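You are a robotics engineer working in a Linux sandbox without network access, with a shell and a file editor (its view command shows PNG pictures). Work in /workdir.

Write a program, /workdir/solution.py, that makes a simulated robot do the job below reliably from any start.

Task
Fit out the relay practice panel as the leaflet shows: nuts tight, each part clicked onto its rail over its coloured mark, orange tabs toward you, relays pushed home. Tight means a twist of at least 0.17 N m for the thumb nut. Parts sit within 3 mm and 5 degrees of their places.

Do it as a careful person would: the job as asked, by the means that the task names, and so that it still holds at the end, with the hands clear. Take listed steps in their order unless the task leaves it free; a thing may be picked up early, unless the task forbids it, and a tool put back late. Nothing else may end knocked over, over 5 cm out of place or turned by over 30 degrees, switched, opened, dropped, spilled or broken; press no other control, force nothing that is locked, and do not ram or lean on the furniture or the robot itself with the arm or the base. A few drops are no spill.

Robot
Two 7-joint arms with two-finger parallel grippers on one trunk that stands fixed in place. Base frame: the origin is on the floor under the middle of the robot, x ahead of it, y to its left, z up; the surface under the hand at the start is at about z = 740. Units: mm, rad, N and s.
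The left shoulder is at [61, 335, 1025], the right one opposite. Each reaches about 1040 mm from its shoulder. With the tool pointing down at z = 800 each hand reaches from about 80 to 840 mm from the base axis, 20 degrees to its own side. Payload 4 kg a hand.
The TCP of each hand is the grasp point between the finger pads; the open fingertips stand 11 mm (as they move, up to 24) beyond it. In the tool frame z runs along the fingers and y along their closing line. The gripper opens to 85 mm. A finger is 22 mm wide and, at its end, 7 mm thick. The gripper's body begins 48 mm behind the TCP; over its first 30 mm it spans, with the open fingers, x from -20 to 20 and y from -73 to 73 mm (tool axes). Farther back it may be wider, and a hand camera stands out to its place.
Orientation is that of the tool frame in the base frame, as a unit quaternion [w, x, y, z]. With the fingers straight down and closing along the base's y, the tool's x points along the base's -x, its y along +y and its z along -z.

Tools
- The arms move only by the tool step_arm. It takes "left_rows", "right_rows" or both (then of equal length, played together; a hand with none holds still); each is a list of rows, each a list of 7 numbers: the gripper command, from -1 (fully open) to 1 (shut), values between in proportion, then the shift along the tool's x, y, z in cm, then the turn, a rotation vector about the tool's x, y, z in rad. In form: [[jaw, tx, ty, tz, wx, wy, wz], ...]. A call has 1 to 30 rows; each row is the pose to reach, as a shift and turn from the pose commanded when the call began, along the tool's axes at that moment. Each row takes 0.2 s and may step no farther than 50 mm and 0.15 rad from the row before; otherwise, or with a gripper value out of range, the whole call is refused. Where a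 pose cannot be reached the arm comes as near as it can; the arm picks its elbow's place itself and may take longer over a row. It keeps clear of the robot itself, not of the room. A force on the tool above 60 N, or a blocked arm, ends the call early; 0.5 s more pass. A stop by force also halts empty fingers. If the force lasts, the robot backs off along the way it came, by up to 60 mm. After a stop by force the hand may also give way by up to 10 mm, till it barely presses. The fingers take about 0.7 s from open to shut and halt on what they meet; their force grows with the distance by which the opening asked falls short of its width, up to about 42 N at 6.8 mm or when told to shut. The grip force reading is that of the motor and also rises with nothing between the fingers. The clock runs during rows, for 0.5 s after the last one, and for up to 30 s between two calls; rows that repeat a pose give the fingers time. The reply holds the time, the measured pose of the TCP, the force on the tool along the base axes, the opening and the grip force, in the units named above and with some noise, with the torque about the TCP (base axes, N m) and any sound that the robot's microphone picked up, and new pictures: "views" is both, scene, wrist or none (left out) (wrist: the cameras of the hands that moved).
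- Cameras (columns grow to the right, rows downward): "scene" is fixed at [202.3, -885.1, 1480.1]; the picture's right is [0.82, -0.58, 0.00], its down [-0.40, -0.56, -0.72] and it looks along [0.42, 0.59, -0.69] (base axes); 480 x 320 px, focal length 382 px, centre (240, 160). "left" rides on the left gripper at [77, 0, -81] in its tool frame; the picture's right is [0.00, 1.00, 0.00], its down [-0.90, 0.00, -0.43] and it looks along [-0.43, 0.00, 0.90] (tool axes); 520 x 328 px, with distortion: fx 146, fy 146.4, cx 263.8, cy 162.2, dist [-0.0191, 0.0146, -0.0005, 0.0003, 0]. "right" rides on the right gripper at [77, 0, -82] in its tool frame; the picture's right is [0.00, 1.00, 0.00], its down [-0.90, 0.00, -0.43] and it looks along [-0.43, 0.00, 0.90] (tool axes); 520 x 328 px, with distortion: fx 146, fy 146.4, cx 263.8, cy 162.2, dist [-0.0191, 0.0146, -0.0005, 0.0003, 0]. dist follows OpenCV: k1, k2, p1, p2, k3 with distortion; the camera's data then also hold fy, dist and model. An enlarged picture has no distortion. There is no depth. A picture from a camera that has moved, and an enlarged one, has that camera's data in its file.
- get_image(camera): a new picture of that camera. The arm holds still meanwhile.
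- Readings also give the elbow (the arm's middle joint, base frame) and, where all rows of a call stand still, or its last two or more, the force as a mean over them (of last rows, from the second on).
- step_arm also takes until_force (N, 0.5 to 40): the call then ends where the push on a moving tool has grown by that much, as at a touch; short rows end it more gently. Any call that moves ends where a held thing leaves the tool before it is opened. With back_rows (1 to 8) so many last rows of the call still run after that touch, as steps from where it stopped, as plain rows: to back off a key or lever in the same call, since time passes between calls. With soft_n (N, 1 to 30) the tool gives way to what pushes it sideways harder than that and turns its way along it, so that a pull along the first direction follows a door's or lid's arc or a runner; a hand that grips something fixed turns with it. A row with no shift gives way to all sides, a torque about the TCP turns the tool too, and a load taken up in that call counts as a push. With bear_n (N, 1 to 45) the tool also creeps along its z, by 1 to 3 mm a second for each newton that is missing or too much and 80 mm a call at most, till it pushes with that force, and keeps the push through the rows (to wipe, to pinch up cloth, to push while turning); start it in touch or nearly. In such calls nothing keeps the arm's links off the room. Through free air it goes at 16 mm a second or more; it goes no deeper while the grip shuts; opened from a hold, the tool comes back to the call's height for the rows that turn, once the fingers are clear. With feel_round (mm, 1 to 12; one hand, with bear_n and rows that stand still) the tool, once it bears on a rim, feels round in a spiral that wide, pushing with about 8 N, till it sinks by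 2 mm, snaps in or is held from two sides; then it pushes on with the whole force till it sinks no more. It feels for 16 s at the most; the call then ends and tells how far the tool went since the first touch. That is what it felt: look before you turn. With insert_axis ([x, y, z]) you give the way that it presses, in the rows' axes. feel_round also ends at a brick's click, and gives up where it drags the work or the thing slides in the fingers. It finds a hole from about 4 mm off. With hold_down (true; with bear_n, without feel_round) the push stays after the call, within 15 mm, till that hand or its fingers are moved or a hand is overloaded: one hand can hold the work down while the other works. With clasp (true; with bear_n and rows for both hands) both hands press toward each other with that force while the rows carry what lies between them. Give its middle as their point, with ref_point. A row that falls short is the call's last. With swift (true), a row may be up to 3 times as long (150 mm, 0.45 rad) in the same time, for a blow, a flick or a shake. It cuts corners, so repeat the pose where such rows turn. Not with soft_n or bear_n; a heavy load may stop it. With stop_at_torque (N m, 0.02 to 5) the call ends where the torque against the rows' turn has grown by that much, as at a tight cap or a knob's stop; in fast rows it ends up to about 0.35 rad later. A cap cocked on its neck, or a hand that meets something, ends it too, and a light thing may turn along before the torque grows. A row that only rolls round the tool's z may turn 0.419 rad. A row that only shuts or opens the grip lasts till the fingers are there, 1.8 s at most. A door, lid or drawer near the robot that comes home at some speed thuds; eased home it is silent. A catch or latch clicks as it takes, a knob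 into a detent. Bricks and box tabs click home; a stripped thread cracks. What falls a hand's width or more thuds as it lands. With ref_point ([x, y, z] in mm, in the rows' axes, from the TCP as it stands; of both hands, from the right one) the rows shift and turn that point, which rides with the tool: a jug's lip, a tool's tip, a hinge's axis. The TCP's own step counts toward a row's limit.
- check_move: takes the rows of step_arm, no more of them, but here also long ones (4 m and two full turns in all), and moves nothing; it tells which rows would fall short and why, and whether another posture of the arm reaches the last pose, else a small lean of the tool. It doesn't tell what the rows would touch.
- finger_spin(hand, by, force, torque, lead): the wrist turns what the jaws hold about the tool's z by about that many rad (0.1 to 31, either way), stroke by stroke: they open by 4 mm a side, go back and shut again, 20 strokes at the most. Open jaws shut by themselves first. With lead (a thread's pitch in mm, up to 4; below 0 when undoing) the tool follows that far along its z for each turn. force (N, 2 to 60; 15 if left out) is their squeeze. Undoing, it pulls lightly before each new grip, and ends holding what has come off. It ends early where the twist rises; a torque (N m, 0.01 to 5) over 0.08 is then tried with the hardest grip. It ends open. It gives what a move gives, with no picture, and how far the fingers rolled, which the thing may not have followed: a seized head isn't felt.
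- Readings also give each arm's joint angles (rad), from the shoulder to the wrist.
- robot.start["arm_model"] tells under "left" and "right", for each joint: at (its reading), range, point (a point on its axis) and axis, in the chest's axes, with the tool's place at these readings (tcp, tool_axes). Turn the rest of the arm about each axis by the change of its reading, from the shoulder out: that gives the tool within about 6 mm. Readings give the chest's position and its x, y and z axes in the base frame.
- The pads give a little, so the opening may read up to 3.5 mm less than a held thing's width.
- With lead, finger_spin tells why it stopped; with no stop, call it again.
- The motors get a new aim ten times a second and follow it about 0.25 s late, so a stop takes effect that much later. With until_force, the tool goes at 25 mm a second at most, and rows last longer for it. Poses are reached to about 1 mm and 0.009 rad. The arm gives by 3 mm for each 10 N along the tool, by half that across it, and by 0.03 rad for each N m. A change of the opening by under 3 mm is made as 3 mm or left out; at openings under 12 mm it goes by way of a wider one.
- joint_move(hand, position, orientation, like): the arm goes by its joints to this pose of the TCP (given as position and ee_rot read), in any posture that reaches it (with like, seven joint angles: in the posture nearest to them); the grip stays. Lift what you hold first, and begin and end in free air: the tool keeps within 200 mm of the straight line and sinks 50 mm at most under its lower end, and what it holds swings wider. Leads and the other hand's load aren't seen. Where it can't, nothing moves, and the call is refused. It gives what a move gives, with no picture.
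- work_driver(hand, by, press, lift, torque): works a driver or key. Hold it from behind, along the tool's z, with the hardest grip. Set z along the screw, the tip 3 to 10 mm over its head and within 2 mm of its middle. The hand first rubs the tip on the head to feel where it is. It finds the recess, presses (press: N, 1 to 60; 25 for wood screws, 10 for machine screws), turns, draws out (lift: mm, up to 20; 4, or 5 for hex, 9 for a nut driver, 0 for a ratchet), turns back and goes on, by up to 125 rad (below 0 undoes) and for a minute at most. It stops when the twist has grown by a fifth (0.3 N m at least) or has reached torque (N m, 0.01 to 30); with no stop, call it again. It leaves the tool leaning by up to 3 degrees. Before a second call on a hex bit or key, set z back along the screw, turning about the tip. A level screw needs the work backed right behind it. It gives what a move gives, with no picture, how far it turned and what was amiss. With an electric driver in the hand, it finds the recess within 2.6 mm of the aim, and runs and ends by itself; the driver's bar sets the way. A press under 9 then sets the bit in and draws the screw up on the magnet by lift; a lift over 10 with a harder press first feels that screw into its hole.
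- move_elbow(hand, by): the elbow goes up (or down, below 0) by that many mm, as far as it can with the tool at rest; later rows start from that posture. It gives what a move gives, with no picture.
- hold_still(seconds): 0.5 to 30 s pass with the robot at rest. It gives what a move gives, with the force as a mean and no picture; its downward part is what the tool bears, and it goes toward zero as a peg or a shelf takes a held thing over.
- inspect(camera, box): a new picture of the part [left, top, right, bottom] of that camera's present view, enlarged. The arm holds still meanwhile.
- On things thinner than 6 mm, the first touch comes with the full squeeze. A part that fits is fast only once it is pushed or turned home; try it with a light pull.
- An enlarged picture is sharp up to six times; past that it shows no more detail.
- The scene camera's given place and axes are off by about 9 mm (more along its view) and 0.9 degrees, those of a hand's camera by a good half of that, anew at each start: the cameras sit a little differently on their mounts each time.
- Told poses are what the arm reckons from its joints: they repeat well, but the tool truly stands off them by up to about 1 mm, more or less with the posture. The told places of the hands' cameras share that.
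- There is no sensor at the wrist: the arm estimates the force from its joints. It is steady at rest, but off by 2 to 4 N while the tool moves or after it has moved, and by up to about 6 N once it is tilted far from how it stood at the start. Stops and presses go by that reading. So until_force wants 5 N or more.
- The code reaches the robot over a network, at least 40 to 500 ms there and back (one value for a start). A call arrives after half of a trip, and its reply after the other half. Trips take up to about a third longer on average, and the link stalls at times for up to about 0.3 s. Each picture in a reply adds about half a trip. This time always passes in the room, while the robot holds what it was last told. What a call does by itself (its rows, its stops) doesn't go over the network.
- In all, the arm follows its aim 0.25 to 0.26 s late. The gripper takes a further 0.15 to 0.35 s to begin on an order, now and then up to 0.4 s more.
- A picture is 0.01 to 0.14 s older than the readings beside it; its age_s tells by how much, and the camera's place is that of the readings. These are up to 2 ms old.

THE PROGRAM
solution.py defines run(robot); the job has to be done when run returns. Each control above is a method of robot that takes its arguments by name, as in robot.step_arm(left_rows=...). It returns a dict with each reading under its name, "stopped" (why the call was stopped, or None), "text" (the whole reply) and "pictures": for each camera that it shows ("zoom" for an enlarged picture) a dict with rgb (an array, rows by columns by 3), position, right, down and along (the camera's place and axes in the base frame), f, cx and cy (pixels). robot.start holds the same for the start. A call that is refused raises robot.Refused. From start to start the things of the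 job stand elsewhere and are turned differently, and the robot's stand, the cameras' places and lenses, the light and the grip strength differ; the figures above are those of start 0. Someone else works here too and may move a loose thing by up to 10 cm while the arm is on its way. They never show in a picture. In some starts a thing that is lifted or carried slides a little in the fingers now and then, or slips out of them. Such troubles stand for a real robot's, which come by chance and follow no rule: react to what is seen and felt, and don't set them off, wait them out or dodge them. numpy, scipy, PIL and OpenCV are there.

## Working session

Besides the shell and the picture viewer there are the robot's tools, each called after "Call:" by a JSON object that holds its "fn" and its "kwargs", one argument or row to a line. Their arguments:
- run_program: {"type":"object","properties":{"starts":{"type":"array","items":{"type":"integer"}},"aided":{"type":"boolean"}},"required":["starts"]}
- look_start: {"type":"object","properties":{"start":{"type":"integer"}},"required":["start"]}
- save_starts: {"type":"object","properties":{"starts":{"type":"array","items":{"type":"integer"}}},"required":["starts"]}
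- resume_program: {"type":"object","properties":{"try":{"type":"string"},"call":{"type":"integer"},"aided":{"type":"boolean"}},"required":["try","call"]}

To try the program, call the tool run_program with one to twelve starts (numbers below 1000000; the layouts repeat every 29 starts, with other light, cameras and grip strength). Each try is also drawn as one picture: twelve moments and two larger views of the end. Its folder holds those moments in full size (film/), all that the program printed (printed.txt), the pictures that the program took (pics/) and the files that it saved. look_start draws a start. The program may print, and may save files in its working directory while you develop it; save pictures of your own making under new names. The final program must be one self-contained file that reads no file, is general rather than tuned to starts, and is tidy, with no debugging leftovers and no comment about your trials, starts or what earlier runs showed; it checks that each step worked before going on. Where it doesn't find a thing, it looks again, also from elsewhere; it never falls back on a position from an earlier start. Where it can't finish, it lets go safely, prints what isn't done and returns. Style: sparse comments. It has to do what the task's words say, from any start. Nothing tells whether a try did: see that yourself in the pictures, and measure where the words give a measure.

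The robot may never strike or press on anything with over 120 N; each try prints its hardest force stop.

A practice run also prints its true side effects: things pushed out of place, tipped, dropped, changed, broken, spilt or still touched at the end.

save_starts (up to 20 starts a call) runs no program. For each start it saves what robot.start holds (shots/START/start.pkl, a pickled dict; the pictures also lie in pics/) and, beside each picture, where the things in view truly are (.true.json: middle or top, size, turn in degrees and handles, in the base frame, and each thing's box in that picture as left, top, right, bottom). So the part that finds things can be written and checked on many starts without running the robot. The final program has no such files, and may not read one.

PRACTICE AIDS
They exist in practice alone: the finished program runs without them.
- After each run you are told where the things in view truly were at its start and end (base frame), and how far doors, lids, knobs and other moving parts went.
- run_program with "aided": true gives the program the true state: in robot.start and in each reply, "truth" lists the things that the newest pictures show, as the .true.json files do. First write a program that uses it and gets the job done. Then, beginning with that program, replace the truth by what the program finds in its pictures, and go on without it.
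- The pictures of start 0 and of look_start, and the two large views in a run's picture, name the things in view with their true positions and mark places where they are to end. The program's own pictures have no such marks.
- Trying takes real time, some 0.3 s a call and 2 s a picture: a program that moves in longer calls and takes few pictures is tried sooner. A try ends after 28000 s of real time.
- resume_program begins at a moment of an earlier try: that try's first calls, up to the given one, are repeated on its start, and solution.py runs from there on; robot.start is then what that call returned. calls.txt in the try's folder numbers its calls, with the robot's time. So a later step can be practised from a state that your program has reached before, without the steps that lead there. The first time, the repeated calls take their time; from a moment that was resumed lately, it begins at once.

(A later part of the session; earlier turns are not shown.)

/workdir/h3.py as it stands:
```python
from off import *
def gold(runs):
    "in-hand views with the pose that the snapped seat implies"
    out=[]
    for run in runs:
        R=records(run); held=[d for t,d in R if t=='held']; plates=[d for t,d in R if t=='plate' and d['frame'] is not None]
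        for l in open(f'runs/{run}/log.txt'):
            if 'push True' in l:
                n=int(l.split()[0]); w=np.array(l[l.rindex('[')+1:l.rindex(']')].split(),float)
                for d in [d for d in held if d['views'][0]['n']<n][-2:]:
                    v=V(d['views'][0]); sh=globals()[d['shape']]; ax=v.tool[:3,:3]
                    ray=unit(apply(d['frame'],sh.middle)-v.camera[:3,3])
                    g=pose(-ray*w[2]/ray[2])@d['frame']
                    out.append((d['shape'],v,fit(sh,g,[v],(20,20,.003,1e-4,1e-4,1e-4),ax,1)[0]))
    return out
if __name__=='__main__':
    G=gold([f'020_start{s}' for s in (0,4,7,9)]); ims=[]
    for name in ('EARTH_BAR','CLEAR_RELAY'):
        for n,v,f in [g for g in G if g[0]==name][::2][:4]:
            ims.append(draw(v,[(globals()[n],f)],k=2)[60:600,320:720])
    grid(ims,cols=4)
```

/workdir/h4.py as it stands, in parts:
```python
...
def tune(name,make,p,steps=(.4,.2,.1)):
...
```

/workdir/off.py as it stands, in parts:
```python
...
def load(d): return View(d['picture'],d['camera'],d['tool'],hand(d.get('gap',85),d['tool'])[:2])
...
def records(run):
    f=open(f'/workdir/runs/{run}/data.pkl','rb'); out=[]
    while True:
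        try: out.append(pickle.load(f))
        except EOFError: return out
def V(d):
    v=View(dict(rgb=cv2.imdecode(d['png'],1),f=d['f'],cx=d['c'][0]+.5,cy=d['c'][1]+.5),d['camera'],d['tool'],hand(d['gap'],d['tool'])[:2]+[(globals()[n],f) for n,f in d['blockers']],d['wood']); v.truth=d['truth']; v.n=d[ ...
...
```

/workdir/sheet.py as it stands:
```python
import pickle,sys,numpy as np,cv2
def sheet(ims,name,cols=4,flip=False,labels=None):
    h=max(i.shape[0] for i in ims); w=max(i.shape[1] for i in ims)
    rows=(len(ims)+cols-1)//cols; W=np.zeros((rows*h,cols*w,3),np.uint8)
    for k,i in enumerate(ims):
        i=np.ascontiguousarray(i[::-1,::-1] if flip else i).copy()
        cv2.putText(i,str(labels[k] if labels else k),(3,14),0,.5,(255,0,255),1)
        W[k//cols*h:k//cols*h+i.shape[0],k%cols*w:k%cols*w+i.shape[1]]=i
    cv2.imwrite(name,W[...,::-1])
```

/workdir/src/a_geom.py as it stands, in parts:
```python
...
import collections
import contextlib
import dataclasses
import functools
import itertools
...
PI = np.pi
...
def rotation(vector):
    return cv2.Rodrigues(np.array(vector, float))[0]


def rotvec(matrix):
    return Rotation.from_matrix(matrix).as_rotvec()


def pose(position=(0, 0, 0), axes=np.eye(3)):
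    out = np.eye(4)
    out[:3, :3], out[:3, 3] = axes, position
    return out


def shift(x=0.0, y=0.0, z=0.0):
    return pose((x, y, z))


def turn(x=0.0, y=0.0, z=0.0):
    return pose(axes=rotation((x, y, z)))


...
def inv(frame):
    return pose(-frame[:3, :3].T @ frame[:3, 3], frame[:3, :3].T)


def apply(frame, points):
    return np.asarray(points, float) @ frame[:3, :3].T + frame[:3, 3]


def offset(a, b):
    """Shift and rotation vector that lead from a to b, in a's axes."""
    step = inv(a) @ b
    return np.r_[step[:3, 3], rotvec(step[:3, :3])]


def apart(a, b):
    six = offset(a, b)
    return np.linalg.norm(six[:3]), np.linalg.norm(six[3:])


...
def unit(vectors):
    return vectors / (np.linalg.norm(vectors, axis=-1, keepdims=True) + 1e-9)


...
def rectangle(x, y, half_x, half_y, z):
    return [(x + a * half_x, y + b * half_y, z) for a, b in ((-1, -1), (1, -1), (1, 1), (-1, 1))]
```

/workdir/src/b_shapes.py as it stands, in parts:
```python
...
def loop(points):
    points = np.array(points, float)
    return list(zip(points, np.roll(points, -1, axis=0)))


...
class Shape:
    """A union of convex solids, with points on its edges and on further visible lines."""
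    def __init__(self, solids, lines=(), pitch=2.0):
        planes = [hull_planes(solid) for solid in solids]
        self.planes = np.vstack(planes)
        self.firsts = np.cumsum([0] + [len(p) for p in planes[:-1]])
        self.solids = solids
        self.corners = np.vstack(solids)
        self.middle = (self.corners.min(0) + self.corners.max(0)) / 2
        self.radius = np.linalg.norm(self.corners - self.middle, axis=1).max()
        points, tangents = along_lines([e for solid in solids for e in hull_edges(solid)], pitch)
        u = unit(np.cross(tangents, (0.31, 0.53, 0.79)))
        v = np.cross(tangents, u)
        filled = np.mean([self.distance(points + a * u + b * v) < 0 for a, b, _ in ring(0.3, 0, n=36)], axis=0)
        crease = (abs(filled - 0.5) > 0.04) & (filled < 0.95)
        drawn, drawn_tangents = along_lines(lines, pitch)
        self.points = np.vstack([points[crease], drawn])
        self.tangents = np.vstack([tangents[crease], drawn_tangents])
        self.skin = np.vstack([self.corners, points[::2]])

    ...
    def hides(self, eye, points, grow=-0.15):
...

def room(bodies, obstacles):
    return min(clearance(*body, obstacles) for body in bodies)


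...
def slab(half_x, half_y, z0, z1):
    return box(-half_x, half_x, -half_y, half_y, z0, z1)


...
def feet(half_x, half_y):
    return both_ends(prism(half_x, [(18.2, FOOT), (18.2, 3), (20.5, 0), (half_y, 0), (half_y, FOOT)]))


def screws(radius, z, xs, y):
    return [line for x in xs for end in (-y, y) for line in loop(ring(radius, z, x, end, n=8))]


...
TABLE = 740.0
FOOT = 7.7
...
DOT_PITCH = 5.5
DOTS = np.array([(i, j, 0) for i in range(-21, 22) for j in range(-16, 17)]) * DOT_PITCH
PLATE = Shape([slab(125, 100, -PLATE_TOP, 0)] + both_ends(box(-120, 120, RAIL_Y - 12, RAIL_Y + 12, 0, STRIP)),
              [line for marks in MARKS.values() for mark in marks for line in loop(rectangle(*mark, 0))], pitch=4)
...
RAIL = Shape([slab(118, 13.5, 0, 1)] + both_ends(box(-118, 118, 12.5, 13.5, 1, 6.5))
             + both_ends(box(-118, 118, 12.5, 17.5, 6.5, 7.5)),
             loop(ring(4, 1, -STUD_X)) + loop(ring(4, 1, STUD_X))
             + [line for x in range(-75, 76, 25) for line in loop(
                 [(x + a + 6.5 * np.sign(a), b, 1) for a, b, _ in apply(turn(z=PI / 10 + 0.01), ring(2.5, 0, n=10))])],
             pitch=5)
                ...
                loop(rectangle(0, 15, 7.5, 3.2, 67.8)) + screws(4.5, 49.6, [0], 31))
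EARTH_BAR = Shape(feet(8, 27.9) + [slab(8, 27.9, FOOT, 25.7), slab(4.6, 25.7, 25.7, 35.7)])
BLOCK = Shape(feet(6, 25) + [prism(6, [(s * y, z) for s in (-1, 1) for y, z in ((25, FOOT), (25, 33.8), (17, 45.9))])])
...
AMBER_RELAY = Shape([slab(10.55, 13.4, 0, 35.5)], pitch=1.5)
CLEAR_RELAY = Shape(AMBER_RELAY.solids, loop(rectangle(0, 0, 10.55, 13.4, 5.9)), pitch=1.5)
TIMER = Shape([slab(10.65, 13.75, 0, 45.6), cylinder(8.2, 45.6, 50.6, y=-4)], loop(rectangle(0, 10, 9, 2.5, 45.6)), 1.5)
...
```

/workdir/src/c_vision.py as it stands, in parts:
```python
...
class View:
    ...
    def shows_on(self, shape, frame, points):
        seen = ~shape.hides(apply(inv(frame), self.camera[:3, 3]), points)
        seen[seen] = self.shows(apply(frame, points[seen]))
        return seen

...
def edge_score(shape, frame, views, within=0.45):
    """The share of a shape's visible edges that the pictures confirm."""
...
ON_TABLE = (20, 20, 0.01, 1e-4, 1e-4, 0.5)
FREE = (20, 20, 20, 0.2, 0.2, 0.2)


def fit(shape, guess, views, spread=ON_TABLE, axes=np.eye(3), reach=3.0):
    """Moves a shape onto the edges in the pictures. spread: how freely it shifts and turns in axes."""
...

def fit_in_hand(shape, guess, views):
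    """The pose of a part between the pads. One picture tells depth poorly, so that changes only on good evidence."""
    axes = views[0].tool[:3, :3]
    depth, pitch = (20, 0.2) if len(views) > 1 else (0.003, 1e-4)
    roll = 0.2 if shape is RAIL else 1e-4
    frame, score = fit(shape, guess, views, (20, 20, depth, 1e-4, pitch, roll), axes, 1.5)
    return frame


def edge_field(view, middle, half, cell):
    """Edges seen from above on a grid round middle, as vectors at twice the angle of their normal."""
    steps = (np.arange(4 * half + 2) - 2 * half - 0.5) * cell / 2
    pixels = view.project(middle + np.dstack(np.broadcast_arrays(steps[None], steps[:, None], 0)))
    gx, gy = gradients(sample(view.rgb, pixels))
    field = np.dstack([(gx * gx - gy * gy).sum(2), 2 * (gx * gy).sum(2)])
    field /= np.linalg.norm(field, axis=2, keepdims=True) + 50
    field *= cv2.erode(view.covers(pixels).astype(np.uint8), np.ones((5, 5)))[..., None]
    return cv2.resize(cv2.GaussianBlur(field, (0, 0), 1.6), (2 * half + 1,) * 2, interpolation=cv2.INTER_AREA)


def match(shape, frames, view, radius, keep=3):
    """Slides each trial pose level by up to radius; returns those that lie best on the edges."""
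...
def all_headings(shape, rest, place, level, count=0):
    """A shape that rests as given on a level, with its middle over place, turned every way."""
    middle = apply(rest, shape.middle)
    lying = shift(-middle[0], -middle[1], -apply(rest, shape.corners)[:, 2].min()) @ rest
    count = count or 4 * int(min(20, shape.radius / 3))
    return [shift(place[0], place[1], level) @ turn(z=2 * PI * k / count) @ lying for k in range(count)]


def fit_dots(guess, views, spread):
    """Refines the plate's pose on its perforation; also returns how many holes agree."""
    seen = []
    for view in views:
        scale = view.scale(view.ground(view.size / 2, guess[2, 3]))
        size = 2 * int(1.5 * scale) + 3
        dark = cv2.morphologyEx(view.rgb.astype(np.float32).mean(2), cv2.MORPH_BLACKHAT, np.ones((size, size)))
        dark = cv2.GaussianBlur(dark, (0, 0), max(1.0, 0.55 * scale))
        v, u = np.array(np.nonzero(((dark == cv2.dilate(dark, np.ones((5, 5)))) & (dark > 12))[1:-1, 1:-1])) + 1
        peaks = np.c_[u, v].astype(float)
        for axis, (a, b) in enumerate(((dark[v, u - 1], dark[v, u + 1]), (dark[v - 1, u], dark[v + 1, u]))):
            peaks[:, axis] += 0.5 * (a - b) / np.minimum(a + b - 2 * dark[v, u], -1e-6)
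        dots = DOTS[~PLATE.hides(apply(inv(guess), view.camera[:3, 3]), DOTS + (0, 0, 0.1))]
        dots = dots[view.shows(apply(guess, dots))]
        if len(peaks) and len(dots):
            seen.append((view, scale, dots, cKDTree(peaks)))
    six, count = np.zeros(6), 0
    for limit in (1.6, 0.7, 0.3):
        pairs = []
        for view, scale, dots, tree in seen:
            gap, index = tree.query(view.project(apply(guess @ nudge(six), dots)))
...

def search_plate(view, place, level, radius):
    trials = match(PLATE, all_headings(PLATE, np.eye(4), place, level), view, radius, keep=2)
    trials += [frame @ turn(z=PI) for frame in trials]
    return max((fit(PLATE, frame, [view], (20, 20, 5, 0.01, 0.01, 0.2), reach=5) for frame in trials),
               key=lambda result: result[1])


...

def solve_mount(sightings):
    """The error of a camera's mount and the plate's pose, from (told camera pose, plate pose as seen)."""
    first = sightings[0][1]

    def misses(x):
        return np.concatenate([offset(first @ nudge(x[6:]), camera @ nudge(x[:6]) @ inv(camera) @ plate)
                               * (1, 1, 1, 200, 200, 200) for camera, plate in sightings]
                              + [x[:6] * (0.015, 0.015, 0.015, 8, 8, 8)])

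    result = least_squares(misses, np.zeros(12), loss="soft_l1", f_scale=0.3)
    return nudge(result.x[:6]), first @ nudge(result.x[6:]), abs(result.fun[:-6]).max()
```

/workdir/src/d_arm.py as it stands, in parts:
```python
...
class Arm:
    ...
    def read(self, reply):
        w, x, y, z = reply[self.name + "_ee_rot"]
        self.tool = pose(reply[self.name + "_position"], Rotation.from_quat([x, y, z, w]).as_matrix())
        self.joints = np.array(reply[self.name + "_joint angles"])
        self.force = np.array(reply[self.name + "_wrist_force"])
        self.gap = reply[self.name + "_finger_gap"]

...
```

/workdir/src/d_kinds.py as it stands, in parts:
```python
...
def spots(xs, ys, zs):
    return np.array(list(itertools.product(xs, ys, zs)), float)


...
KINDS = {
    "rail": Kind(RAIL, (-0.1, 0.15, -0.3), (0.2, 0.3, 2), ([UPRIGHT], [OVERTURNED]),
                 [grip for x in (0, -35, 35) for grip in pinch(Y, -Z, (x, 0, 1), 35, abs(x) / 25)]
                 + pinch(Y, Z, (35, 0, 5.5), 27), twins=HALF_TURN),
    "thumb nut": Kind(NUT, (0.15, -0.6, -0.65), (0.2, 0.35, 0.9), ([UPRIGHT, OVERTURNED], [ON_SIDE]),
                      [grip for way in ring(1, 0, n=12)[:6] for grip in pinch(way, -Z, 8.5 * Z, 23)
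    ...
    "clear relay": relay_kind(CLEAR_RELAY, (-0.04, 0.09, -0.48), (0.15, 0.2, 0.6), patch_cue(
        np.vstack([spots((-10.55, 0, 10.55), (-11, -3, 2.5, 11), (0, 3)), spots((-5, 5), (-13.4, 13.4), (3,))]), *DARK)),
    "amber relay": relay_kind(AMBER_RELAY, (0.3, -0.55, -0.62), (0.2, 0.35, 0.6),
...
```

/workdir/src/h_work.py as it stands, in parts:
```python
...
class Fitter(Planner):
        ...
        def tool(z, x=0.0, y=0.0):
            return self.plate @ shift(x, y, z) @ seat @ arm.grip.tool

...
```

View /workdir/v/a.png

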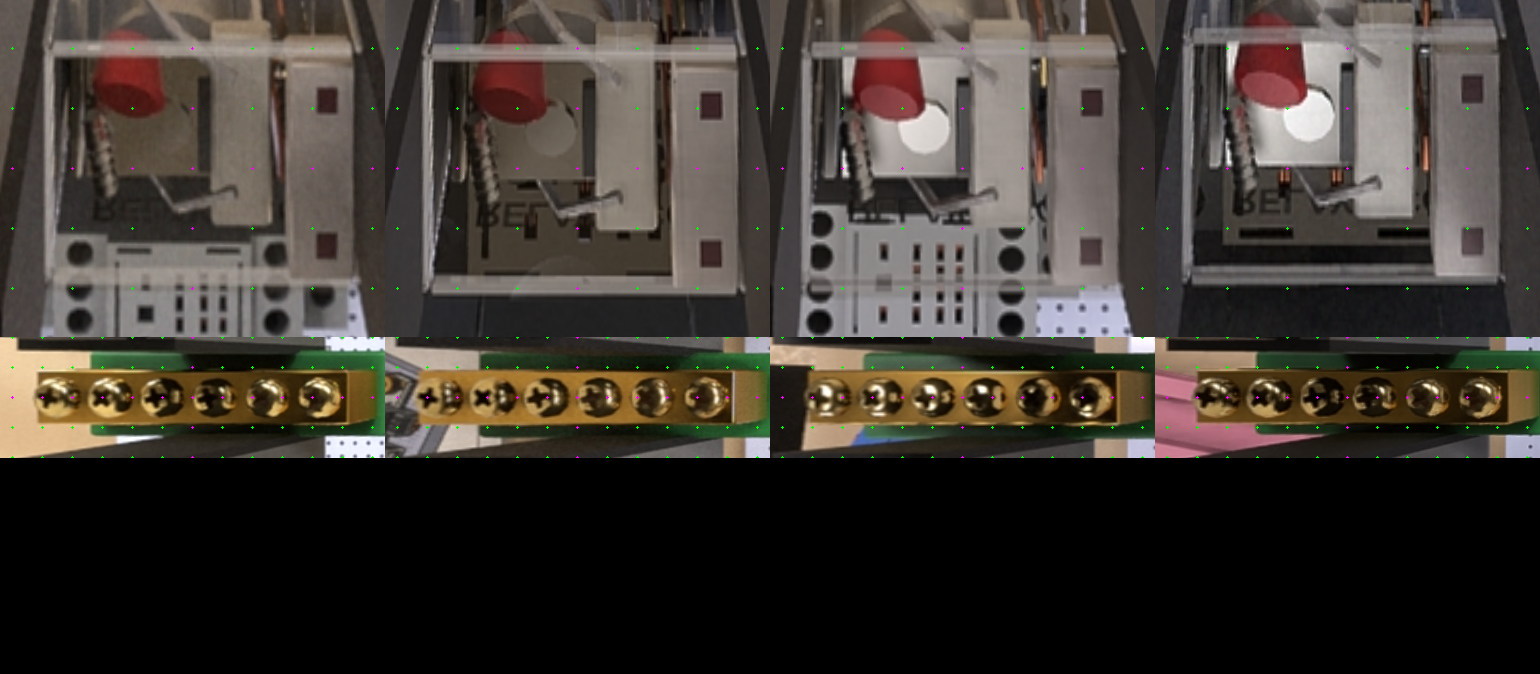

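```bash
cd /workdir && cat > h5.py <<'E'
from h4 import *
tune('CLEAR_RELAY',lambda a,b,h,k,t,sx,sy,z,py:Shape([slab(a,b,0,h)],loop(rectangle(0,0,a,b,k))+loop(rectangle(0,0,a-t,b-t,h))+loop(rectangle(sx,sy,1.1,.85,h))+loop(rectangle(-sx,sy,1.1,.85,h))+[((-9,py,h),(9,py,h))],pitch=1.5),(10.6,13.5,35.5,6.2,1,6,11,0,8))
tune('EARTH_BAR',lambda a,l,h,b,m,k,r,p:Shape(feet(a,l)+[slab(a,l,FOOT,h),slab(b,m,h,k)],[x for y in (.5,1.5,2.5) for x in screws(r,k,[0],y*p)]),(8,27.9,25.7,4.5,25.9,35.5,3.7,8.6))
tune('EARTH_BAR',lambda a,l,h,b,m,k,c:Shape(feet(a,l)+[np.vstack([slab(a,l,FOOT,h-c),slab(a-c,l-c,FOOT,h)]),slab(b,m,h,k)]),(8,28,25.7,4.5,25.9,35.5,.8))
E
export OMP_NUM_THREADS=1; time python3 h5.py
```

```text
   bias [-0.8 -0.4 -1.9 -1.3 -0.8 -1.6  1.4 -1.3 -1.5  1.7] score 0.61
CLEAR_RELAY [10.8 13.1 35.5  6.6  1.4  6.  10.8  0.   8. ] 0.41 -> 0.48
   bias [ 0.4  0.6 -0.9 -2.1 -0.   2.1  0.5 -1.9 -2.2 -2.3] score 0.63
   bias [ 0.7  0.8 -0.  -0.4  0.8  0.9  0.3  0.5] score 0.68
EARTH_BAR [ 7.9 28.2 25.3  4.5 25.9 35.7  3.6  8.7] 0.53 -> 0.61
   bias [-0.3 -0.1  0.2  0.2  0.1  0.2  0.   0.1] score 0.73
   bias [ 0.1 -0.   0.8  0.6  0.8  0.7  0.4  0.2] score 0.64
EARTH_BAR [ 7.8 28.  25.7  4.5 25.9 35.5  0. ] 0.51 -> 0.61
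   bias [ 0.1  0.3  0.7  0.3  0.7  0.6 -0.1 -0.1] score 0.75
real	0m27.358s
user	0m27.094s
sys	0m0.256s
```

```bash
cd /workdir && for s in 7 9; do grep -E "SEATED|=====" runs/020_start$s/log.txt | awk '/=====/{n=$4" "$5} /SEATED/{$1="";$2="";$3=""; printf "%s %s; ", n, $0}'; echo; done; ls runs/020_start9; cat runs/020_start9/printed.txt; awk '$1>=760 && $1<=781' runs/020_start7/log.txt | cut -c1-150; sed -n 778,780p runs/020_start7/calls.txt | cut -c1-600; sed -n 1,30p tr.py; python3 -c "
import json;print([(t['name'],t.get('size')) for t in json.load(open('shots/0/pics/000_scene.true.json'))['things']] if isinstance(json.load(open('shots/0/pics/000_scene.true.json')),dict) else [(t['name'],t.get('size')) for t in json.load(open('shots/0/pics/000_scene.true.json'))])"
```

```text
rail real    [-0. -0.1 0. -0. 0. 0.4] 0.71; rail real    [-0.8 -0.4 -0. -0. 0. 0.2] 0.75; thumb nut    [-0.2 0.3 0. 0. -0. 4.9] 0.77; thumb nut    [-0. -0.4 0. 0. 0. 8. ] 0.54; thumb nut    [-0.2 0.1 0. -0. 0. -8.9] 0.64; thumb nut    [-0.1 0.2 0. 0. 0. -2.8] 0.64; circuit breaker    [-0.3 0.1 0. -0. 0. 0. ] 0.78; earth bar    [-0. 0. -0. -0. -0. -0.2] 0.78; red block    [ 0.2 0. 0. 0. -0. -0.4] 0.76; grey block    [ 0.1 -0.1 0. 0. 0. -0.3] 0.75; grey block    [-0.1 -0.2 -0. 0. 0. -0.4] 0.82; blue block    [-0. 0. 0. 0. -0. -0.] 0.87; narrow black    [-0.1 -0.1 0. -0. 0. 0.2] 0.76; blue base    [-0.2 -0.1 0. -0. 0. 0. ] 0.75; wide black    [-0.1 -0.1 -0. 0. -0. -0.2] 0.59; grey base    [-0.2 -0.3 0. -0. -0. -0. ] 0.69; clear relay    [-1.5 -0.3 -0. 0. -0. -0.1] 0.53; 
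rail real    [-0.5 -0.2 0. -0. 0. 0.1] 0.64; rail real    [-0.1 0.1 0. 0. -0. -0. ] 0.61; thumb nut    [-0.1 0.6 0. -0. -0. 1.1] 0.58; thumb nut    [ 0.1 -0.3 -0. 0. 0. 4. ] 0.63; thumb nut    [ 0.2 -0.2 -0. 0. -0. 1.6] 0.64; thumb nut    [ 0.3 -0.2 0. 0. -0. -4.2] 0.61; circuit breaker    [ 0.2 -0.1 -0. -0. 0. -0.2] 0.76; earth bar    [-0.2 -0. 0. -0. 0. -0. ] 0.81; red block    [ 0.2 0.1 0. -0. 0. -0.4] 0.66; grey block    [ 0.2 -0.1 -0. 0. 0. 0.1] 0.68; grey block    [ 0.2 0.1 0. -0. -0. 0.4] 0.69; blue block    [ 0. -0. 0. 0. 0. 0.] 0.73; narrow black    [-0. -0.1 -0. -0. 0. 0.4] 0.66; blue base    [ 0.1 -0.1 0. 0. -0. -0.3] 0.74; wide black    [-0. -0.1 -0. -0. -0. 0.3] 0.61; grey base    [-0.1 0.1 0. 0. -0. -0.1] 0.78; clear relay    [-0.9 -0.2 -0. -0. 0. 0.6] 0.54; clear relay    [-0.9 -0.2 0. -0. 0. -0.4] 0.54; amber relay    [-0.6 -0.3 0. 0. -0. 0.4] 0.70; timer real    [-0.1 0.2 0. -0. -0. -0. ] 0.67; 
calls.txt
data.pkl
film
film.png
log.txt
pics
printed.txt
solution.py
FAILED 20
 767  1954   take [-0.3 -0.8  0.7 -0.1  0.1 -0.1] gap 28.10 F [-0.3 -0.7 -1.9]
 769  1956   held 1 [-0.3 -0.3  0.  -0.   0.   0. ] 0.66
 769  1956 hand_over [ 478.9 -168.   919.5] y[0 1 0] z[ 0.  0. -1.] w27 3.00
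 773  1969   held 2 [ 3.6  0.1 -3.2  0.   0.1 -0. ] 0.53
 773  1969 hand_over [ 476.6 -117.3  847.2] y[0 1 0] z[-0.2  0.  -1. ] w27 4.00
 778  1985   held 2 [-1.7  0.4  1.8  0.  -0.4 -0. ] 0.69
 778  1985 hand_over [453.3 -83.2 846. ] y[0 1 0] z[-0.2  0.  -1. ] w27 4.00
 779  1985 TROUBLE step_arm was refused: row 6 steps farther than a row can; nothing moved @  run work fit_part advance hand_over travel park travel m
778 1985.1 s inspect
779 1987.3 s hold_still
780 1988.5 s hold_still
import json,glob,collections,pickle
D=collections.defaultdict(list)
for s in range(29):
    seen={}
    for c in ['scene','left','right']:
        for t in json.load(open(f'shots/{s}/pics/000_{c}.true.json'))['things']:
            seen[(t['name'],tuple(t['centre']) if 'centre' in t else None)]=t
    for (n,_),t in seen.items(): D[n].append((s,t))
for n,l in D.items():
    print(n,len(l),set(tuple(t['size']) for s,t in l), set(k for s,t in l for k in t))
    print('   ',' '.join(f"{s}:{t['centre'][0]:.0f},{t['centre'][1]:.0f},{t['centre'][2]:.0f}/{t['yaw']:.0f}/{t['tilt']}" for s,t in l[:40]))
[('perforated plate', [250.0, 200.0, 40.0]), ('mounting rail', [236.0, 35.0, 8.0]), ('mounting rail', [236.0, 35.0, 8.0]), ('thumb nut', [24.0, 24.0, 18.0]), ('thumb nut', [24.0, 24.0, 18.0]), ('thumb nut', [24.0, 24.0, 18.0]), ('thumb nut', [24.0, 24.0, 18.0]), ('wide black relay base', [30.0, 80.0, 29.0]), ('narrow black relay base', [23.0, 80.0, 29.0]), ('grey relay base', [30.0, 80.0, 29.0]), ('blue relay base', [23.0, 80.0, 29.0]), ('circuit breaker', [18.0, 80.0, 77.0]), ('earth bar', [16.0, 56.0, 38.0]), ('grey terminal block', [12.0, 50.0, 46.0]), ('blue terminal block', [12.0, 50.0, 46.0]), ('red terminal block', [12.0, 50.0, 46.0])]
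```

```bash
cd /workdir && python3 - <<'E'
import re
p='src/b_shapes.py'; s=open(p).read()
s=s.replace("EARTH_BAR = Shape(feet(8, 27.9) + [slab(8, 27.9, FOOT, 25.7), slab(4.6, 25.7, 25.7, 35.7)])",
"""EARTH_BAR = Shape(feet(7.9, 28.2) + [slab(7.9, 28.2, FOOT, 25.3), slab(4.5, 25.9, 25.3, 35.7)],
                  [line for y in (4.35, 13.05, 21.75) for line in screws(3.6, 35.7, [0], y)])""")
open(p,'w').write(s)
p='src/c_vision.py'; s=open(p).read()
a=s.index('def fit_in_hand'); b=s.index('def edge_field')
s=s[:a]+'''def fit_in_hand(shape, guess, view):
    """The pose of a part between the pads, where it may have slid. One picture tells small changes of depth poorly."""
    axes, middle = view.tool[:3, :3], apply(guess, shape.middle)
    ray = unit(middle - view.camera[:3, 3])
    roll = 0.2 if shape is RAIL else 1e-4

    def refit(frame):
        for reach in (1.8, 0.8):
            frame, score = fit(shape, frame, [view], (20, 20, 20, 1e-4, 0.2, roll), axes, reach)
        return frame, score

    best, score = refit(guess)
    if score < 0.62:
        trials = [pose(middle + aside * np.cross(ray, axes[:, 1]) + depth * ray, rotation(pitch * axes[:, 1]))
                  @ pose(-middle) @ guess
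                  for aside in range(-10, 11, 2) for depth in (-7, 0, 7) for pitch in (-0.16, -0.08, 0, 0.08, 0.16)]
        trials.sort(key=lambda frame: -edge_score(shape, frame, [view], 1.0))
        slid, slid_score = max(map(refit, trials[:5]), key=lambda result: result[1])
        if slid_score > score + 0.04:
            best, score = slid, slid_score
    kept, kept_score = fit(shape, guess, [view], (20, 20, 0.003, 1e-4, 1e-4, roll), axes, 1.5)
    deeper = (apply(best, shape.middle) - apply(kept, shape.middle)) @ ray
    unsure = shape is CLEAR_RELAY and abs(deeper) < 4 and score < kept_score + 0.2
    return (kept, kept_score) if unsure or score < kept_score + 0.04 else (best, score)


'''+s[b:]
open(p,'w').write(s)
E
cat > h6.py <<'E'
from off import *
CLEAR_RELAY=Shape([slab(10.3,13.25,0,35.5)],loop(rectangle(0,0,10.3,13.25,6.3)),pitch=1.5)
import off; off.CLEAR_RELAY=CLEAR_RELAY
rng=np.random.default_rng(0); res=collections.defaultdict(list)
def d3(sh,a,b,v):
    ax=v.tool[:3,:3]; return np.r_[ax.T@(apply(b,sh.middle)-apply(a,sh.middle)),57.3*(ax.T@rotvec(b[:3,:3]@a[:3,:3].T))[1]]
t0=time.time()
for s in sys.argv[1:]:
    for t,d in records(f'020_start{s}'):
        if t!='held' or (s=='0' and d['views'][0]['n']>470): continue
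        v=V(d['views'][0]); sh=globals()[d['shape']]
        f,sc=fit_in_hand(sh,d['frame'],v); e=d3(sh,d['frame'],f,v)
        ax=v.tool[:3,:3]; m=apply(f,sh.middle); a=rng.uniform(0,7); sl=np.array([np.cos(a),0,np.sin(a)])*rng.uniform(3,8)
        g=pose(m+ax@sl,rotation(ax[:,1]*rng.uniform(-.12,.12)))@pose(-m)@f
        f2,sc2=fit_in_hand(sh,g,v); e2=d3(sh,f,f2,v)
        G=inv(f)@v.tool; key=d['shape'],'xyz'[abs(G[:3,1]).argmax()],'xyz'[abs(G[:3,2]).argmax()]
        res[key].append((s,v.n,e,sc,e2,sc2))
for k,r in sorted(res.items()):
    E=np.array([x[2] for x in r]); E2=np.array([x[4] for x in r])
    print(*k,len(r),'z mean %.1f sd %.1f pitch sd %.1f score min %.2f | slip err p50 %.1f p90 %.1f'%(E[:,2].mean(),E[:,2].std(),E[:,3].std(),min(x[3] for x in r),*np.percentile(np.linalg.norm(E2[:,:3],axis=1),(50,90))))
    for x in r:
        if np.linalg.norm(x[2][:3])>2.5 or abs(x[2][3])>2.5: print('      real',x[0],x[1],x[2].round(1),'%.2f'%x[3])
        elif np.linalg.norm(x[4][:3])>3 or abs(x[4][3])>3: print('      synth',x[0],x[1],x[4].round(1),'%.2f %.2f'%(x[3],x[5]))
print(time.time()-t0)
E
export OMP_NUM_THREADS=1; python3 h6.py 0 4 7 9
```

```text
AMBER_RELAY y x 4 z mean 0.3 sd 0.3 pitch sd 0.5 score min 0.71 | slip err p50 0.1 p90 1.2
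      synth 9 826 [ 0.6  0.  -1.6  3.9] 0.82 0.74
AMBER_RELAY y z 6 z mean -0.0 sd 0.1 pitch sd 0.6 score min 0.69 | slip err p50 0.3 p90 0.4
BLOCK y x 26 z mean -0.2 sd 0.7 pitch sd 0.3 score min 0.59 | slip err p50 0.4 p90 0.6
      real 7 434 [ 2.1 -0.7 -2.1  1.2] 0.82
      real 9 540 [ 1.6 -0.6 -2.  -0.3] 0.80
BLOCK y z 44 z mean 0.5 sd 1.2 pitch sd 1.1 score min 0.49 | slip err p50 0.0 p90 0.6
      real 0 459 [-1.5  0.7  4.2 -3.6] 0.75
      real 0 463 [-1.2  0.7  3.4 -5.4] 0.54
      real 7 447 [-1.4 -0.8  2.4 -0.7] 0.82
      real 7 452 [-2.8 -0.4  2.5 -0.6] 0.63
      real 7 460 [-2.8 -0.3  2.5 -0.5] 0.60
      real 7 464 [-1.6 -0.5  2.5 -0.4] 0.63
BLOCK z x 4 z mean -0.2 sd 0.3 pitch sd 0.4 score min 0.69 | slip err p50 0.2 p90 0.6
BREAKER x z 12 z mean -0.3 sd 0.6 pitch sd 0.7 score min 0.55 | slip err p50 0.3 p90 1.0
      synth 7 326 [ 3.1 -0.2  0.5  4.8] 0.62 0.56
CLEAR_RELAY y x 13 z mean 0.2 sd 0.8 pitch sd 0.1 score min 0.66 | slip err p50 1.2 p90 2.8
      synth 4 708 [-0.7 -0.5  0.2  7.3] 0.66 0.73
      real 7 772 [-3.3 -0.2  3.1 -0.5] 0.67
      synth 9 728 [-2.3  0.5  1.9  5.9] 0.81 0.72
CLEAR_RELAY y z 15 z mean -0.0 sd 0.0 pitch sd 0.0 score min 0.54 | slip err p50 1.7 p90 5.4
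      synth 4 716 [ 4.3 -0.7 -3.5  7. ] 0.63 0.53
      synth 4 722 [-2.4  0.4  2.4 -1.5] 0.61 0.50
      synth 4 771 [ 0.1  0.4 -4.6 -4.5] 0.64 0.47
      synth 4 775 [-2.7  0.6  4.7  1.6] 0.75 0.69
      synth 9 758 [-2.7  0.3  4.5  1.6] 0.63 0.62
      synth 9 802 [ 1.7 -0.3 -2.8 -1.7] 0.62 0.54
EARTH_BAR x z 12 z mean 0.6 sd 0.6 pitch sd 0.3 score min 0.67 | slip err p50 0.2 p90 1.1
EARTH_BAR y x 8 z mean -0.1 sd 0.4 pitch sd 0.6 score min 0.58 | slip err p50 0.2 p90 0.8
NARROW_BASE x z 18 z mean 0.0 sd 0.0 pitch sd 0.1 score min 0.48 | slip err p50 0.2 p90 1.2
NARROW_BASE y x 12 z mean 0.5 sd 0.7 pitch sd 0.9 score min 0.60 | slip err p50 0.6 p90 1.4
      real 4 606 [-0.3 -0.2  0.7 -2.8] 0.70
      real 7 573 [-1.9  0.4  1.6 -0.7] 0.60
NUT x z 45 z mean 0.0 sd 0.0 pitch sd 0.0 score min 0.56 | slip err p50 0.4 p90 0.9
NUT y z 6 z mean 0.0 sd 0.0 pitch sd 0.0 score min 0.60 | slip err p50 0.5 p90 1.4
RAIL y z 24 z mean -0.1 sd 0.4 pitch sd 0.1 score min 0.59 | slip err p50 0.8 p90 1.5
TIMER y x 4 z mean -0.2 sd 0.4 pitch sd 0.7 score min 0.58 | slip err p50 0.3 p90 0.6
TIMER y z 8 z mean 0.5 sd 1.0 pitch sd 0.5 score min 0.62 | slip err p50 0.1 p90 0.4
      real 4 854 [-1.6  0.2  3.   0.9] 0.86
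WIDE_BASE x z 18 z mean -0.2 sd 0.7 pitch sd 0.2 score min 0.50 | slip err p50 0.1 p90 0.7
98.74705672264099
```

```bash
cd /workdir && sed -i 's/    if score < 0.62:/    if score < 0.72:/' src/c_vision.py && cat > h7.py <<'E'
from h4 import *
gs=[g for g in G if g[0]=='CLEAR_RELAY']
def test(name,sh):
    rng=np.random.default_rng(0); o=[]
    for n,v,f in gs:
        for k in range(3):
            ax=v.tool[:3,:3]; m=apply(f,sh.middle); a=rng.uniform(0,7); sl=np.array([np.cos(a),0,np.sin(a)])*rng.uniform(3,8)
            g=pose(m+ax@sl,rotation(ax[:,1]*rng.uniform(-.1,.1)))@pose(-m)@f
            b,sc=fit_in_hand(sh,g,v); o.append(np.r_[ax.T@(b-f)[:3,3],57.3*(ax.T@rotvec(b[:3,:3]@f[:3,:3].T))[1],sc])
    o=np.array(o); print(name,'mean',o.mean(0),'sd',o.std(0),'max',abs(o).max(0),flush=True)
def mk(a,b,h=35.5,k=6.3,t=None,sq=None,pl=None,pitch=1.5):
    L=loop(rectangle(0,0,a,b,k))
    if t: L+=loop(rectangle(0,0,a-t,b-t,h))
    if sq: L+=(loop(rectangle(6.1,sq,1.1,.85,h))+loop(rectangle(-6.1,sq,1.1,.85,h)))*3
    if pl: L+=loop(rectangle(0,10.55,pl,2.6,h))
    return Shape([slab(a,b,0,h)],L,pitch=pitch)
test('old',mk(10.55,13.4,k=5.9)); test('small',mk(10.1,13.2)); test('small+sq',mk(10.1,13.2,sq=10.9,pl=9.3)); test('mid+sq',mk(10.4,13.3,sq=10.9,pl=9.3)); test('two',mk(10.7,13.7,t=.7,sq=10.9,pl=9.3))
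E
export OMP_NUM_THREADS=1; python3 h7.py
```

```text
old mean [-0.99  0.18  2.24  1.4   0.69] sd [1.3  0.39 1.76 2.46 0.06] max [4.5  1.14 5.46 8.98 0.8 ]
small mean [ 0.52 -0.04 -0.    0.34  0.69] sd [0.91 0.36 1.59 1.36 0.05] max [1.83 0.8  2.97 2.38 0.81]
small+sq mean [ 1.13 -0.15 -0.49  1.45  0.72] sd [1.25 0.34 1.17 1.43 0.04] max [4.47 0.65 2.42 4.6  0.79]
mid+sq mean [-0.42  0.15  1.37  1.41  0.71] sd [0.75 0.39 1.29 0.98 0.04] max [1.92 0.95 4.07 2.98 0.76]
two mean [-0.96  0.18  1.17  0.21  0.64] sd [1.24 0.28 0.99 1.64 0.03] max [5.57 0.63 3.48 5.55 0.69]
```

```bash
cd /workdir && cp -r src src_v1 && python3 - <<'E'
def sub(p,a,b):
    s=open(p).read(); assert s.count(a)==1,(p,a,s.count(a)); open(p,'w').write(s.replace(a,b))
def cut(p,a,b,new):
    s=open(p).read(); i=s.index(a); j=s.index(b,i) if b else len(s); open(p,'w').write(s[:i]+new+s[j:])
open('ed.py','w').write('''def sub(p,a,b):
    p='/workdir/src/'+p+'.py'; s=open(p).read(); assert s.count(a)==1,(p,a,s.count(a)); open(p,'w').write(s.replace(a,b))
def cut(p,a,b,new):
    p='/workdir/src/'+p+'.py'; s=open(p).read(); i=s.index(a); j=s.index(b,i) if b else len(s); open(p,'w').write(s[:i]+new+s[j:])
''')
from ed import *
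sub('b_shapes',"CLEAR_RELAY = Shape(AMBER_RELAY.solids, loop(rectangle(0, 0, 10.55, 13.4, 5.9)), pitch=1.5)",
"""CLEAR_RELAY = Shape([slab(10.3, 13.25, 0, 35.5)],
                    loop(rectangle(0, 0, 10.3, 13.25, 6.2)) + loop(rectangle(0, 10.55, 9.3, 2.6, 35.5))
                    + 3 * [line for x in (-6.1, 6.1) for line in loop(rectangle(x, 10.9, 1.1, 0.85, 35.5))], pitch=1.5)""")
sub('b_shapes',"        self.solids = solids\n","        self.solids, self.lines = solids, list(lines)\n")
sub('d_kinds',"spots((-10.55, 0, 10.55), (-11, -3, 2.5, 11), (0, 3)), spots((-5, 5), (-13.4, 13.4), (3,))","spots((-10.3, 0, 10.3), (-11, -3, 2.5, 11), (0, 3)), spots((-5, 5), (-13.25, 13.25), (3,))")
# plate tracking with what is fitted
sub('c_vision','def fit_dots(guess, views, spread):','def fit_dots(shape, guess, views, spread):')
sub('c_vision','dots = DOTS[~PLATE.hides(','dots = DOTS[~shape.hides(')
cut('c_vision','def search_plate','def solve_mount','''def search_plate(shape, view, place, radius):
    trials = match(shape, all_headings(PLATE, np.eye(4), place, TABLE), view, radius, keep=2)
    trials += [frame @ turn(z=PI) for frame in trials]
    return best_of(fit(shape, frame, [view], (20, 20, 5, 0.01, 0.01, 0.2), reach=5) for frame in trials)


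def sight_plate(view, guess):
    """The bare plate's pose as one uncalibrated picture shows it, or None."""
    trials = [guess @ turn(z=a) @ shift(z=z) for a in (-0.03, 0, 0.03) for z in (-8, 0, 8)]
    frame, _ = fit(PLATE, match(PLATE, trials, view, 25)[0], [view], FREE, reach=4)
    frame, holes = fit_dots(PLATE, frame, [view], FREE)
    return frame if holes > 150 and edge_score(PLATE, frame, [view], 0.8) > 0.4 else None


def track_plate(shape, view, guess):
    """The pose of a plate that has moved little, or None. The holes repeat, so the edges tell which is which."""
    by_edges = fit(shape, guess, [view], reach=6)[0]
    frame, holes = best_of(fit_dots(shape, trial, [view], NEAR_LEVEL) for trial in (guess, by_edges))
    trials = [frame @ shift(x * DOT_PITCH, y * DOT_PITCH) for x in (0, -1, 1) for y in (0, -1, 1)]
    if holes < 40:
        trials = [fit(shape, trial, [view], NEAR_LEVEL, reach=1.5)[0] for trial in (guess, by_edges)]
    frame, score = best_of((trial, edge_score(shape, trial, [view], 0.8)) for trial in trials)
    return frame if score > 0.4 else None


''')
sub('c_vision',"FREE = (20, 20, 20, 0.2, 0.2, 0.2)\n",'''NEAR_LEVEL = (20, 20, 1, 0.003, 0.003, 0.2)
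FREE = (20, 20, 20, 0.2, 0.2, 0.2)


def best_of(scored):
    return max(scored, key=lambda item: item[1])
''')
sub('c_vision',"max(map(refit, trials[:5]), key=lambda result: result[1])","best_of(map(refit, trials[:5]))")
sub('b_shapes','def room(bodies','''def assembly(bodies):
    """The plate with these bodies on it, as one shape."""
    solids = [apply(frame, solid) for shape, frame in bodies for solid in shape.solids]
    return Shape(PLATE.solids + solids, PLATE.lines, pitch=6)


def room(bodies''')
E
cat > h8.py <<'E'
from off import *
for s in sys.argv[1:]:
    out=[]; t0=time.time(); line=''
    for t,d in records(f'020_start{s}'):
        if t=='bench': sh=assembly([(KINDS[n].shape,f) for n,f in d['fitted']]); nf=len(d['fitted'])
        if t=='seated': continue
        if t=='plate':
            v=V(d['views'][0]); b=v.blockers[2:]; v.blockers=v.blockers[:2]+b[nf:]
            f=track_plate(sh,v,d['guess']); g=d['guess'] if f is None else f
            wrong=track_plate(sh,v,d['guess']@shift(11,16.5))
            e=offset(d['frame'] if d['frame'] is not None else d['guess'],g)
            out.append((nf,edge_score(sh,g,[v],.8),max(edge_score(sh,g@shift(*x),[v],.8) for x in ((11,0),(0,11),(16.5,11))),fit_dots(sh,g,[v],NEAR_LEVEL)[1],np.linalg.norm(e[:3]),wrong is not None and apart(wrong,g)[0]>2))
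    o=np.array(out)
    print(s,'%.1fs'%(time.time()-t0),len(sh.points),len(sh.planes))
    for a,b in ((0,2),(2,6),(6,12),(12,16),(16,21)):
        q=o[(o[:,0]>=a)&(o[:,0]<b)]
        print('  ',a,len(q),'score min %.2f med %.2f | wrong med %.2f max %.2f | holes min %d med %d | change max %.1f | false %d'%(q[:,1].min(),np.median(q[:,1]),np.median(q[:,2]),q[:,2].max(),q[:,3].min(),np.median(q[:,3]),q[:,4].max(),q[:,5].sum()))
E
export OMP_NUM_THREADS=1; python3 h8.py 4 7 9
```

```text
4 80.8s 4014 634
   0 6 score min 0.50 med 0.66 | wrong med 0.41 max 0.48 | holes min 265 med 305 | change max 0.0 | false 0
   2 12 score min 0.42 med 0.56 | wrong med 0.37 max 0.46 | holes min 158 med 346 | change max 0.4 | false 0
   6 18 score min 0.46 med 0.53 | wrong med 0.29 max 0.37 | holes min 234 med 368 | change max 0.0 | false 0
   12 12 score min 0.51 med 0.55 | wrong med 0.23 max 0.26 | holes min 249 med 309 | change max 0.0 | false 0
   16 12 score min 0.51 med 0.57 | wrong med 0.24 max 0.27 | holes min 187 med 278 | change max 0.0 | false 0
7 54.7s 3792 590
   0 6 score min 0.62 med 0.68 | wrong med 0.46 max 0.50 | holes min 248 med 271 | change max 0.0 | false 0
   2 13 score min 0.49 med 0.69 | wrong med 0.49 max 0.58 | holes min 194 med 401 | change max 0.0 | false 0
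   6 19 score min 0.66 med 0.69 | wrong med 0.42 max 0.49 | holes min 235 med 370 | change max 0.0 | false 0
   12 12 score min 0.59 med 0.67 | wrong med 0.31 max 0.37 | holes min 241 med 328 | change max 0.0 | false 0
   16 3 score min 0.58 med 0.59 | wrong med 0.24 max 0.25 | holes min 181 med 235 | change max 0.0 | false 0
9 136.7s 4016 634
   0 6 score min 0.75 med 0.77 | wrong med 0.52 max 0.61 | holes min 268 med 287 | change max 0.0 | false 0
   2 12 score min 0.56 med 0.69 | wrong med 0.49 max 0.60 | holes min 175 med 362 | change max 0.0 | false 0
   6 19 score min 0.61 med 0.70 | wrong med 0.46 max 0.52 | holes min 252 med 380 | change max 0.0 | false 0
   12 12 score min 0.57 med 0.67 | wrong med 0.31 max 0.40 | holes min 109 med 326 | change max 0.0 | false 0
   16 27 score min 0.12 med 0.58 | wrong med 0.24 max 0.28 | holes min 0 med 237 | change max 10.7 | false 0
```

```bash
cd /workdir && python3 - <<'E'
from ed import *
cut('c_vision','def track_plate','def solve_mount','''def track_plate(shape, view, guess):
    """The pose of a plate that has hardly turned, or None. The holes repeat, so the edges tell which is which."""
    seen = view.shows_on(shape, guess, shape.points)
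    edges = copy.copy(PLATE)
    edges.points, edges.tangents = shape.points[seen], shape.tangents[seen]
    by_edges = best_of(fit(edges, trial, [view], reach=5) for trial in [guess] + match(edges, [guess], view, 110))[0]
    trials = [guess, by_edges] if apart(guess, by_edges)[0] < 7 else [by_edges]
    frame, holes = best_of(fit_dots(shape, trial, [view], NEAR_LEVEL) for trial in trials)
    if holes > 60:
        trials = [frame @ shift(x * DOT_PITCH, y * DOT_PITCH) for x in (0, -1, 1) for y in (0, -1, 1)]
    else:
        trials = [fit(edges, trial, [view], NEAR_LEVEL, reach=1.5)[0] for trial in trials]
    frame, score = best_of((trial, edge_score(edges, trial, [view], 0.8)) for trial in trials)
    return frame if score > (0.28 if holes > 60 else 0.42) else None


''')
sub('a_geom','import contextlib\n','import contextlib\nimport copy\n')
E
export OMP_NUM_THREADS=1; python3 h8.py 4 9
```

```text
4 43.2s 4014 634
   0 6 score min 0.50 med 0.66 | wrong med 0.41 max 0.48 | holes min 265 med 305 | change max 0.0 | false 0
   2 12 score min 0.38 med 0.56 | wrong med 0.37 max 0.46 | holes min 158 med 346 | change max 0.0 | false 0
   6 18 score min 0.46 med 0.53 | wrong med 0.29 max 0.37 | holes min 234 med 368 | change max 0.0 | false 0
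   12 12 score min 0.51 med 0.55 | wrong med 0.23 max 0.26 | holes min 249 med 309 | change max 0.0 | false 0
   16 12 score min 0.51 med 0.57 | wrong med 0.24 max 0.27 | holes min 187 med 278 | change max 0.0 | false 0
9 60.3s 4016 634
   0 6 score min 0.75 med 0.77 | wrong med 0.52 max 0.61 | holes min 268 med 287 | change max 0.0 | false 0
   2 12 score min 0.56 med 0.69 | wrong med 0.49 max 0.60 | holes min 175 med 362 | change max 0.0 | false 0
   6 19 score min 0.61 med 0.70 | wrong med 0.46 max 0.52 | holes min 252 med 380 | change max 0.0 | false 0
   12 12 score min 0.57 med 0.67 | wrong med 0.31 max 0.40 | holes min 109 med 326 | change max 0.0 | false 0
   16 27 score min 0.12 med 0.58 | wrong med 0.24 max 0.28 | holes min 0 med 237 | change max 3.2 | false 0
```

```bash
cd /workdir && cat > h9.py <<'E'
from off import *
import os
for run in sys.argv[1:]:
    run=os.path.basename(run)
    try: R=records(run)
    except Exception: continue
    last={}; out=[]
    st=[d['start'] for t,d in R if t=='bench' and d['start']]
    seq=([(0,st[0].get('truth'))] if st else [])+sorted(((v['n'],v['truth']) for t,d in R for v in d.get('views',[])),key=lambda x:x[0])
    for n,tr in seq:
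        for q in tr or []:
            if q['name'] in('thumb nut','mounting rail','grey terminal block','small clear relay'): continue
            c=np.array(q['centre'])
            if q['name'] in last and np.linalg.norm(c-last[q['name']])>5 and abs(c-last[q['name']])[2]<1 and c[2]<780: out.append((n,q['name'],(c-last[q['name']])[:2]))
            last[q['name']]=c
    print(run,len(last),out)
E
python3 h9.py runs/018_* runs/019_* runs/020_* | cut -c1-250
```

```text
018_start9 9 []
019_start0 9 []
019_start10 9 []
019_start11 9 []
019_start15 9 []
019_start20 9 []
019_start26 9 []
019_start3 9 []
019_start4 9 []
019_start5 9 []
019_start6 9 []
019_start7 9 []
019_start8 9 []
020_start0 9 []
020_start4 9 []
020_start7 9 []
020_start9 9 [(983, 'perforated plate', array([-16.,  -5.])), (983, 'wide black relay base', array([-40., -62.])), (983, 'narrow black relay base', array([-112.,    9.])), (983, 'grey relay base', array([  -1., -100.])), (983, 'blue relay base', arra
```

```bash
cd /workdir && cat > h9.py <<'E'
from off import *
import os
for run in sys.argv[1:]:
    run=os.path.basename(run)
    try: R=records(run)
    except Exception: continue
    seen=collections.defaultdict(list)
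    st=[d['start'] for t,d in R if t=='bench' and d['start']]
    seq=([(0,st[0].get('truth'))] if st else [])+sorted(((v['n'],v['truth']) for t,d in R for v in d.get('views',[])),key=lambda x:x[0])
    for n,tr in seq:
        for q in tr or []:
            c=np.array(q['centre'])
            if c[2]<762 and all(np.linalg.norm(c-o)>5 for _,o in seen[q['name']]): seen[q['name']].append((n,c))
    N={'thumb nut':4,'mounting rail':2,'grey terminal block':2,'small clear relay':2}
    print(run,{k:v for k,v in seen.items() if len(v)>N.get(k,1)})
E
python3 h9.py runs/019_* runs/020_* | cut -c1-300
```

```text
019_start0 {}
019_start10 {}
019_start11 {}
019_start15 {}
019_start20 {}
019_start26 {}
019_start3 {}
019_start4 {}
019_start5 {}
019_start6 {}
019_start7 {}
019_start8 {}
020_start0 {}
020_start4 {}
020_start7 {}
020_start9 {'perforated plate': [(0, array([430.,  74., 760.])), (983, array([415.,  70., 760.])), (1001, array([420.,  72., 760.]))], 'red terminal block': [(0, array([ 590., -214.,  746.])), (388, array([ 539., -156.,  746.]))]}
```

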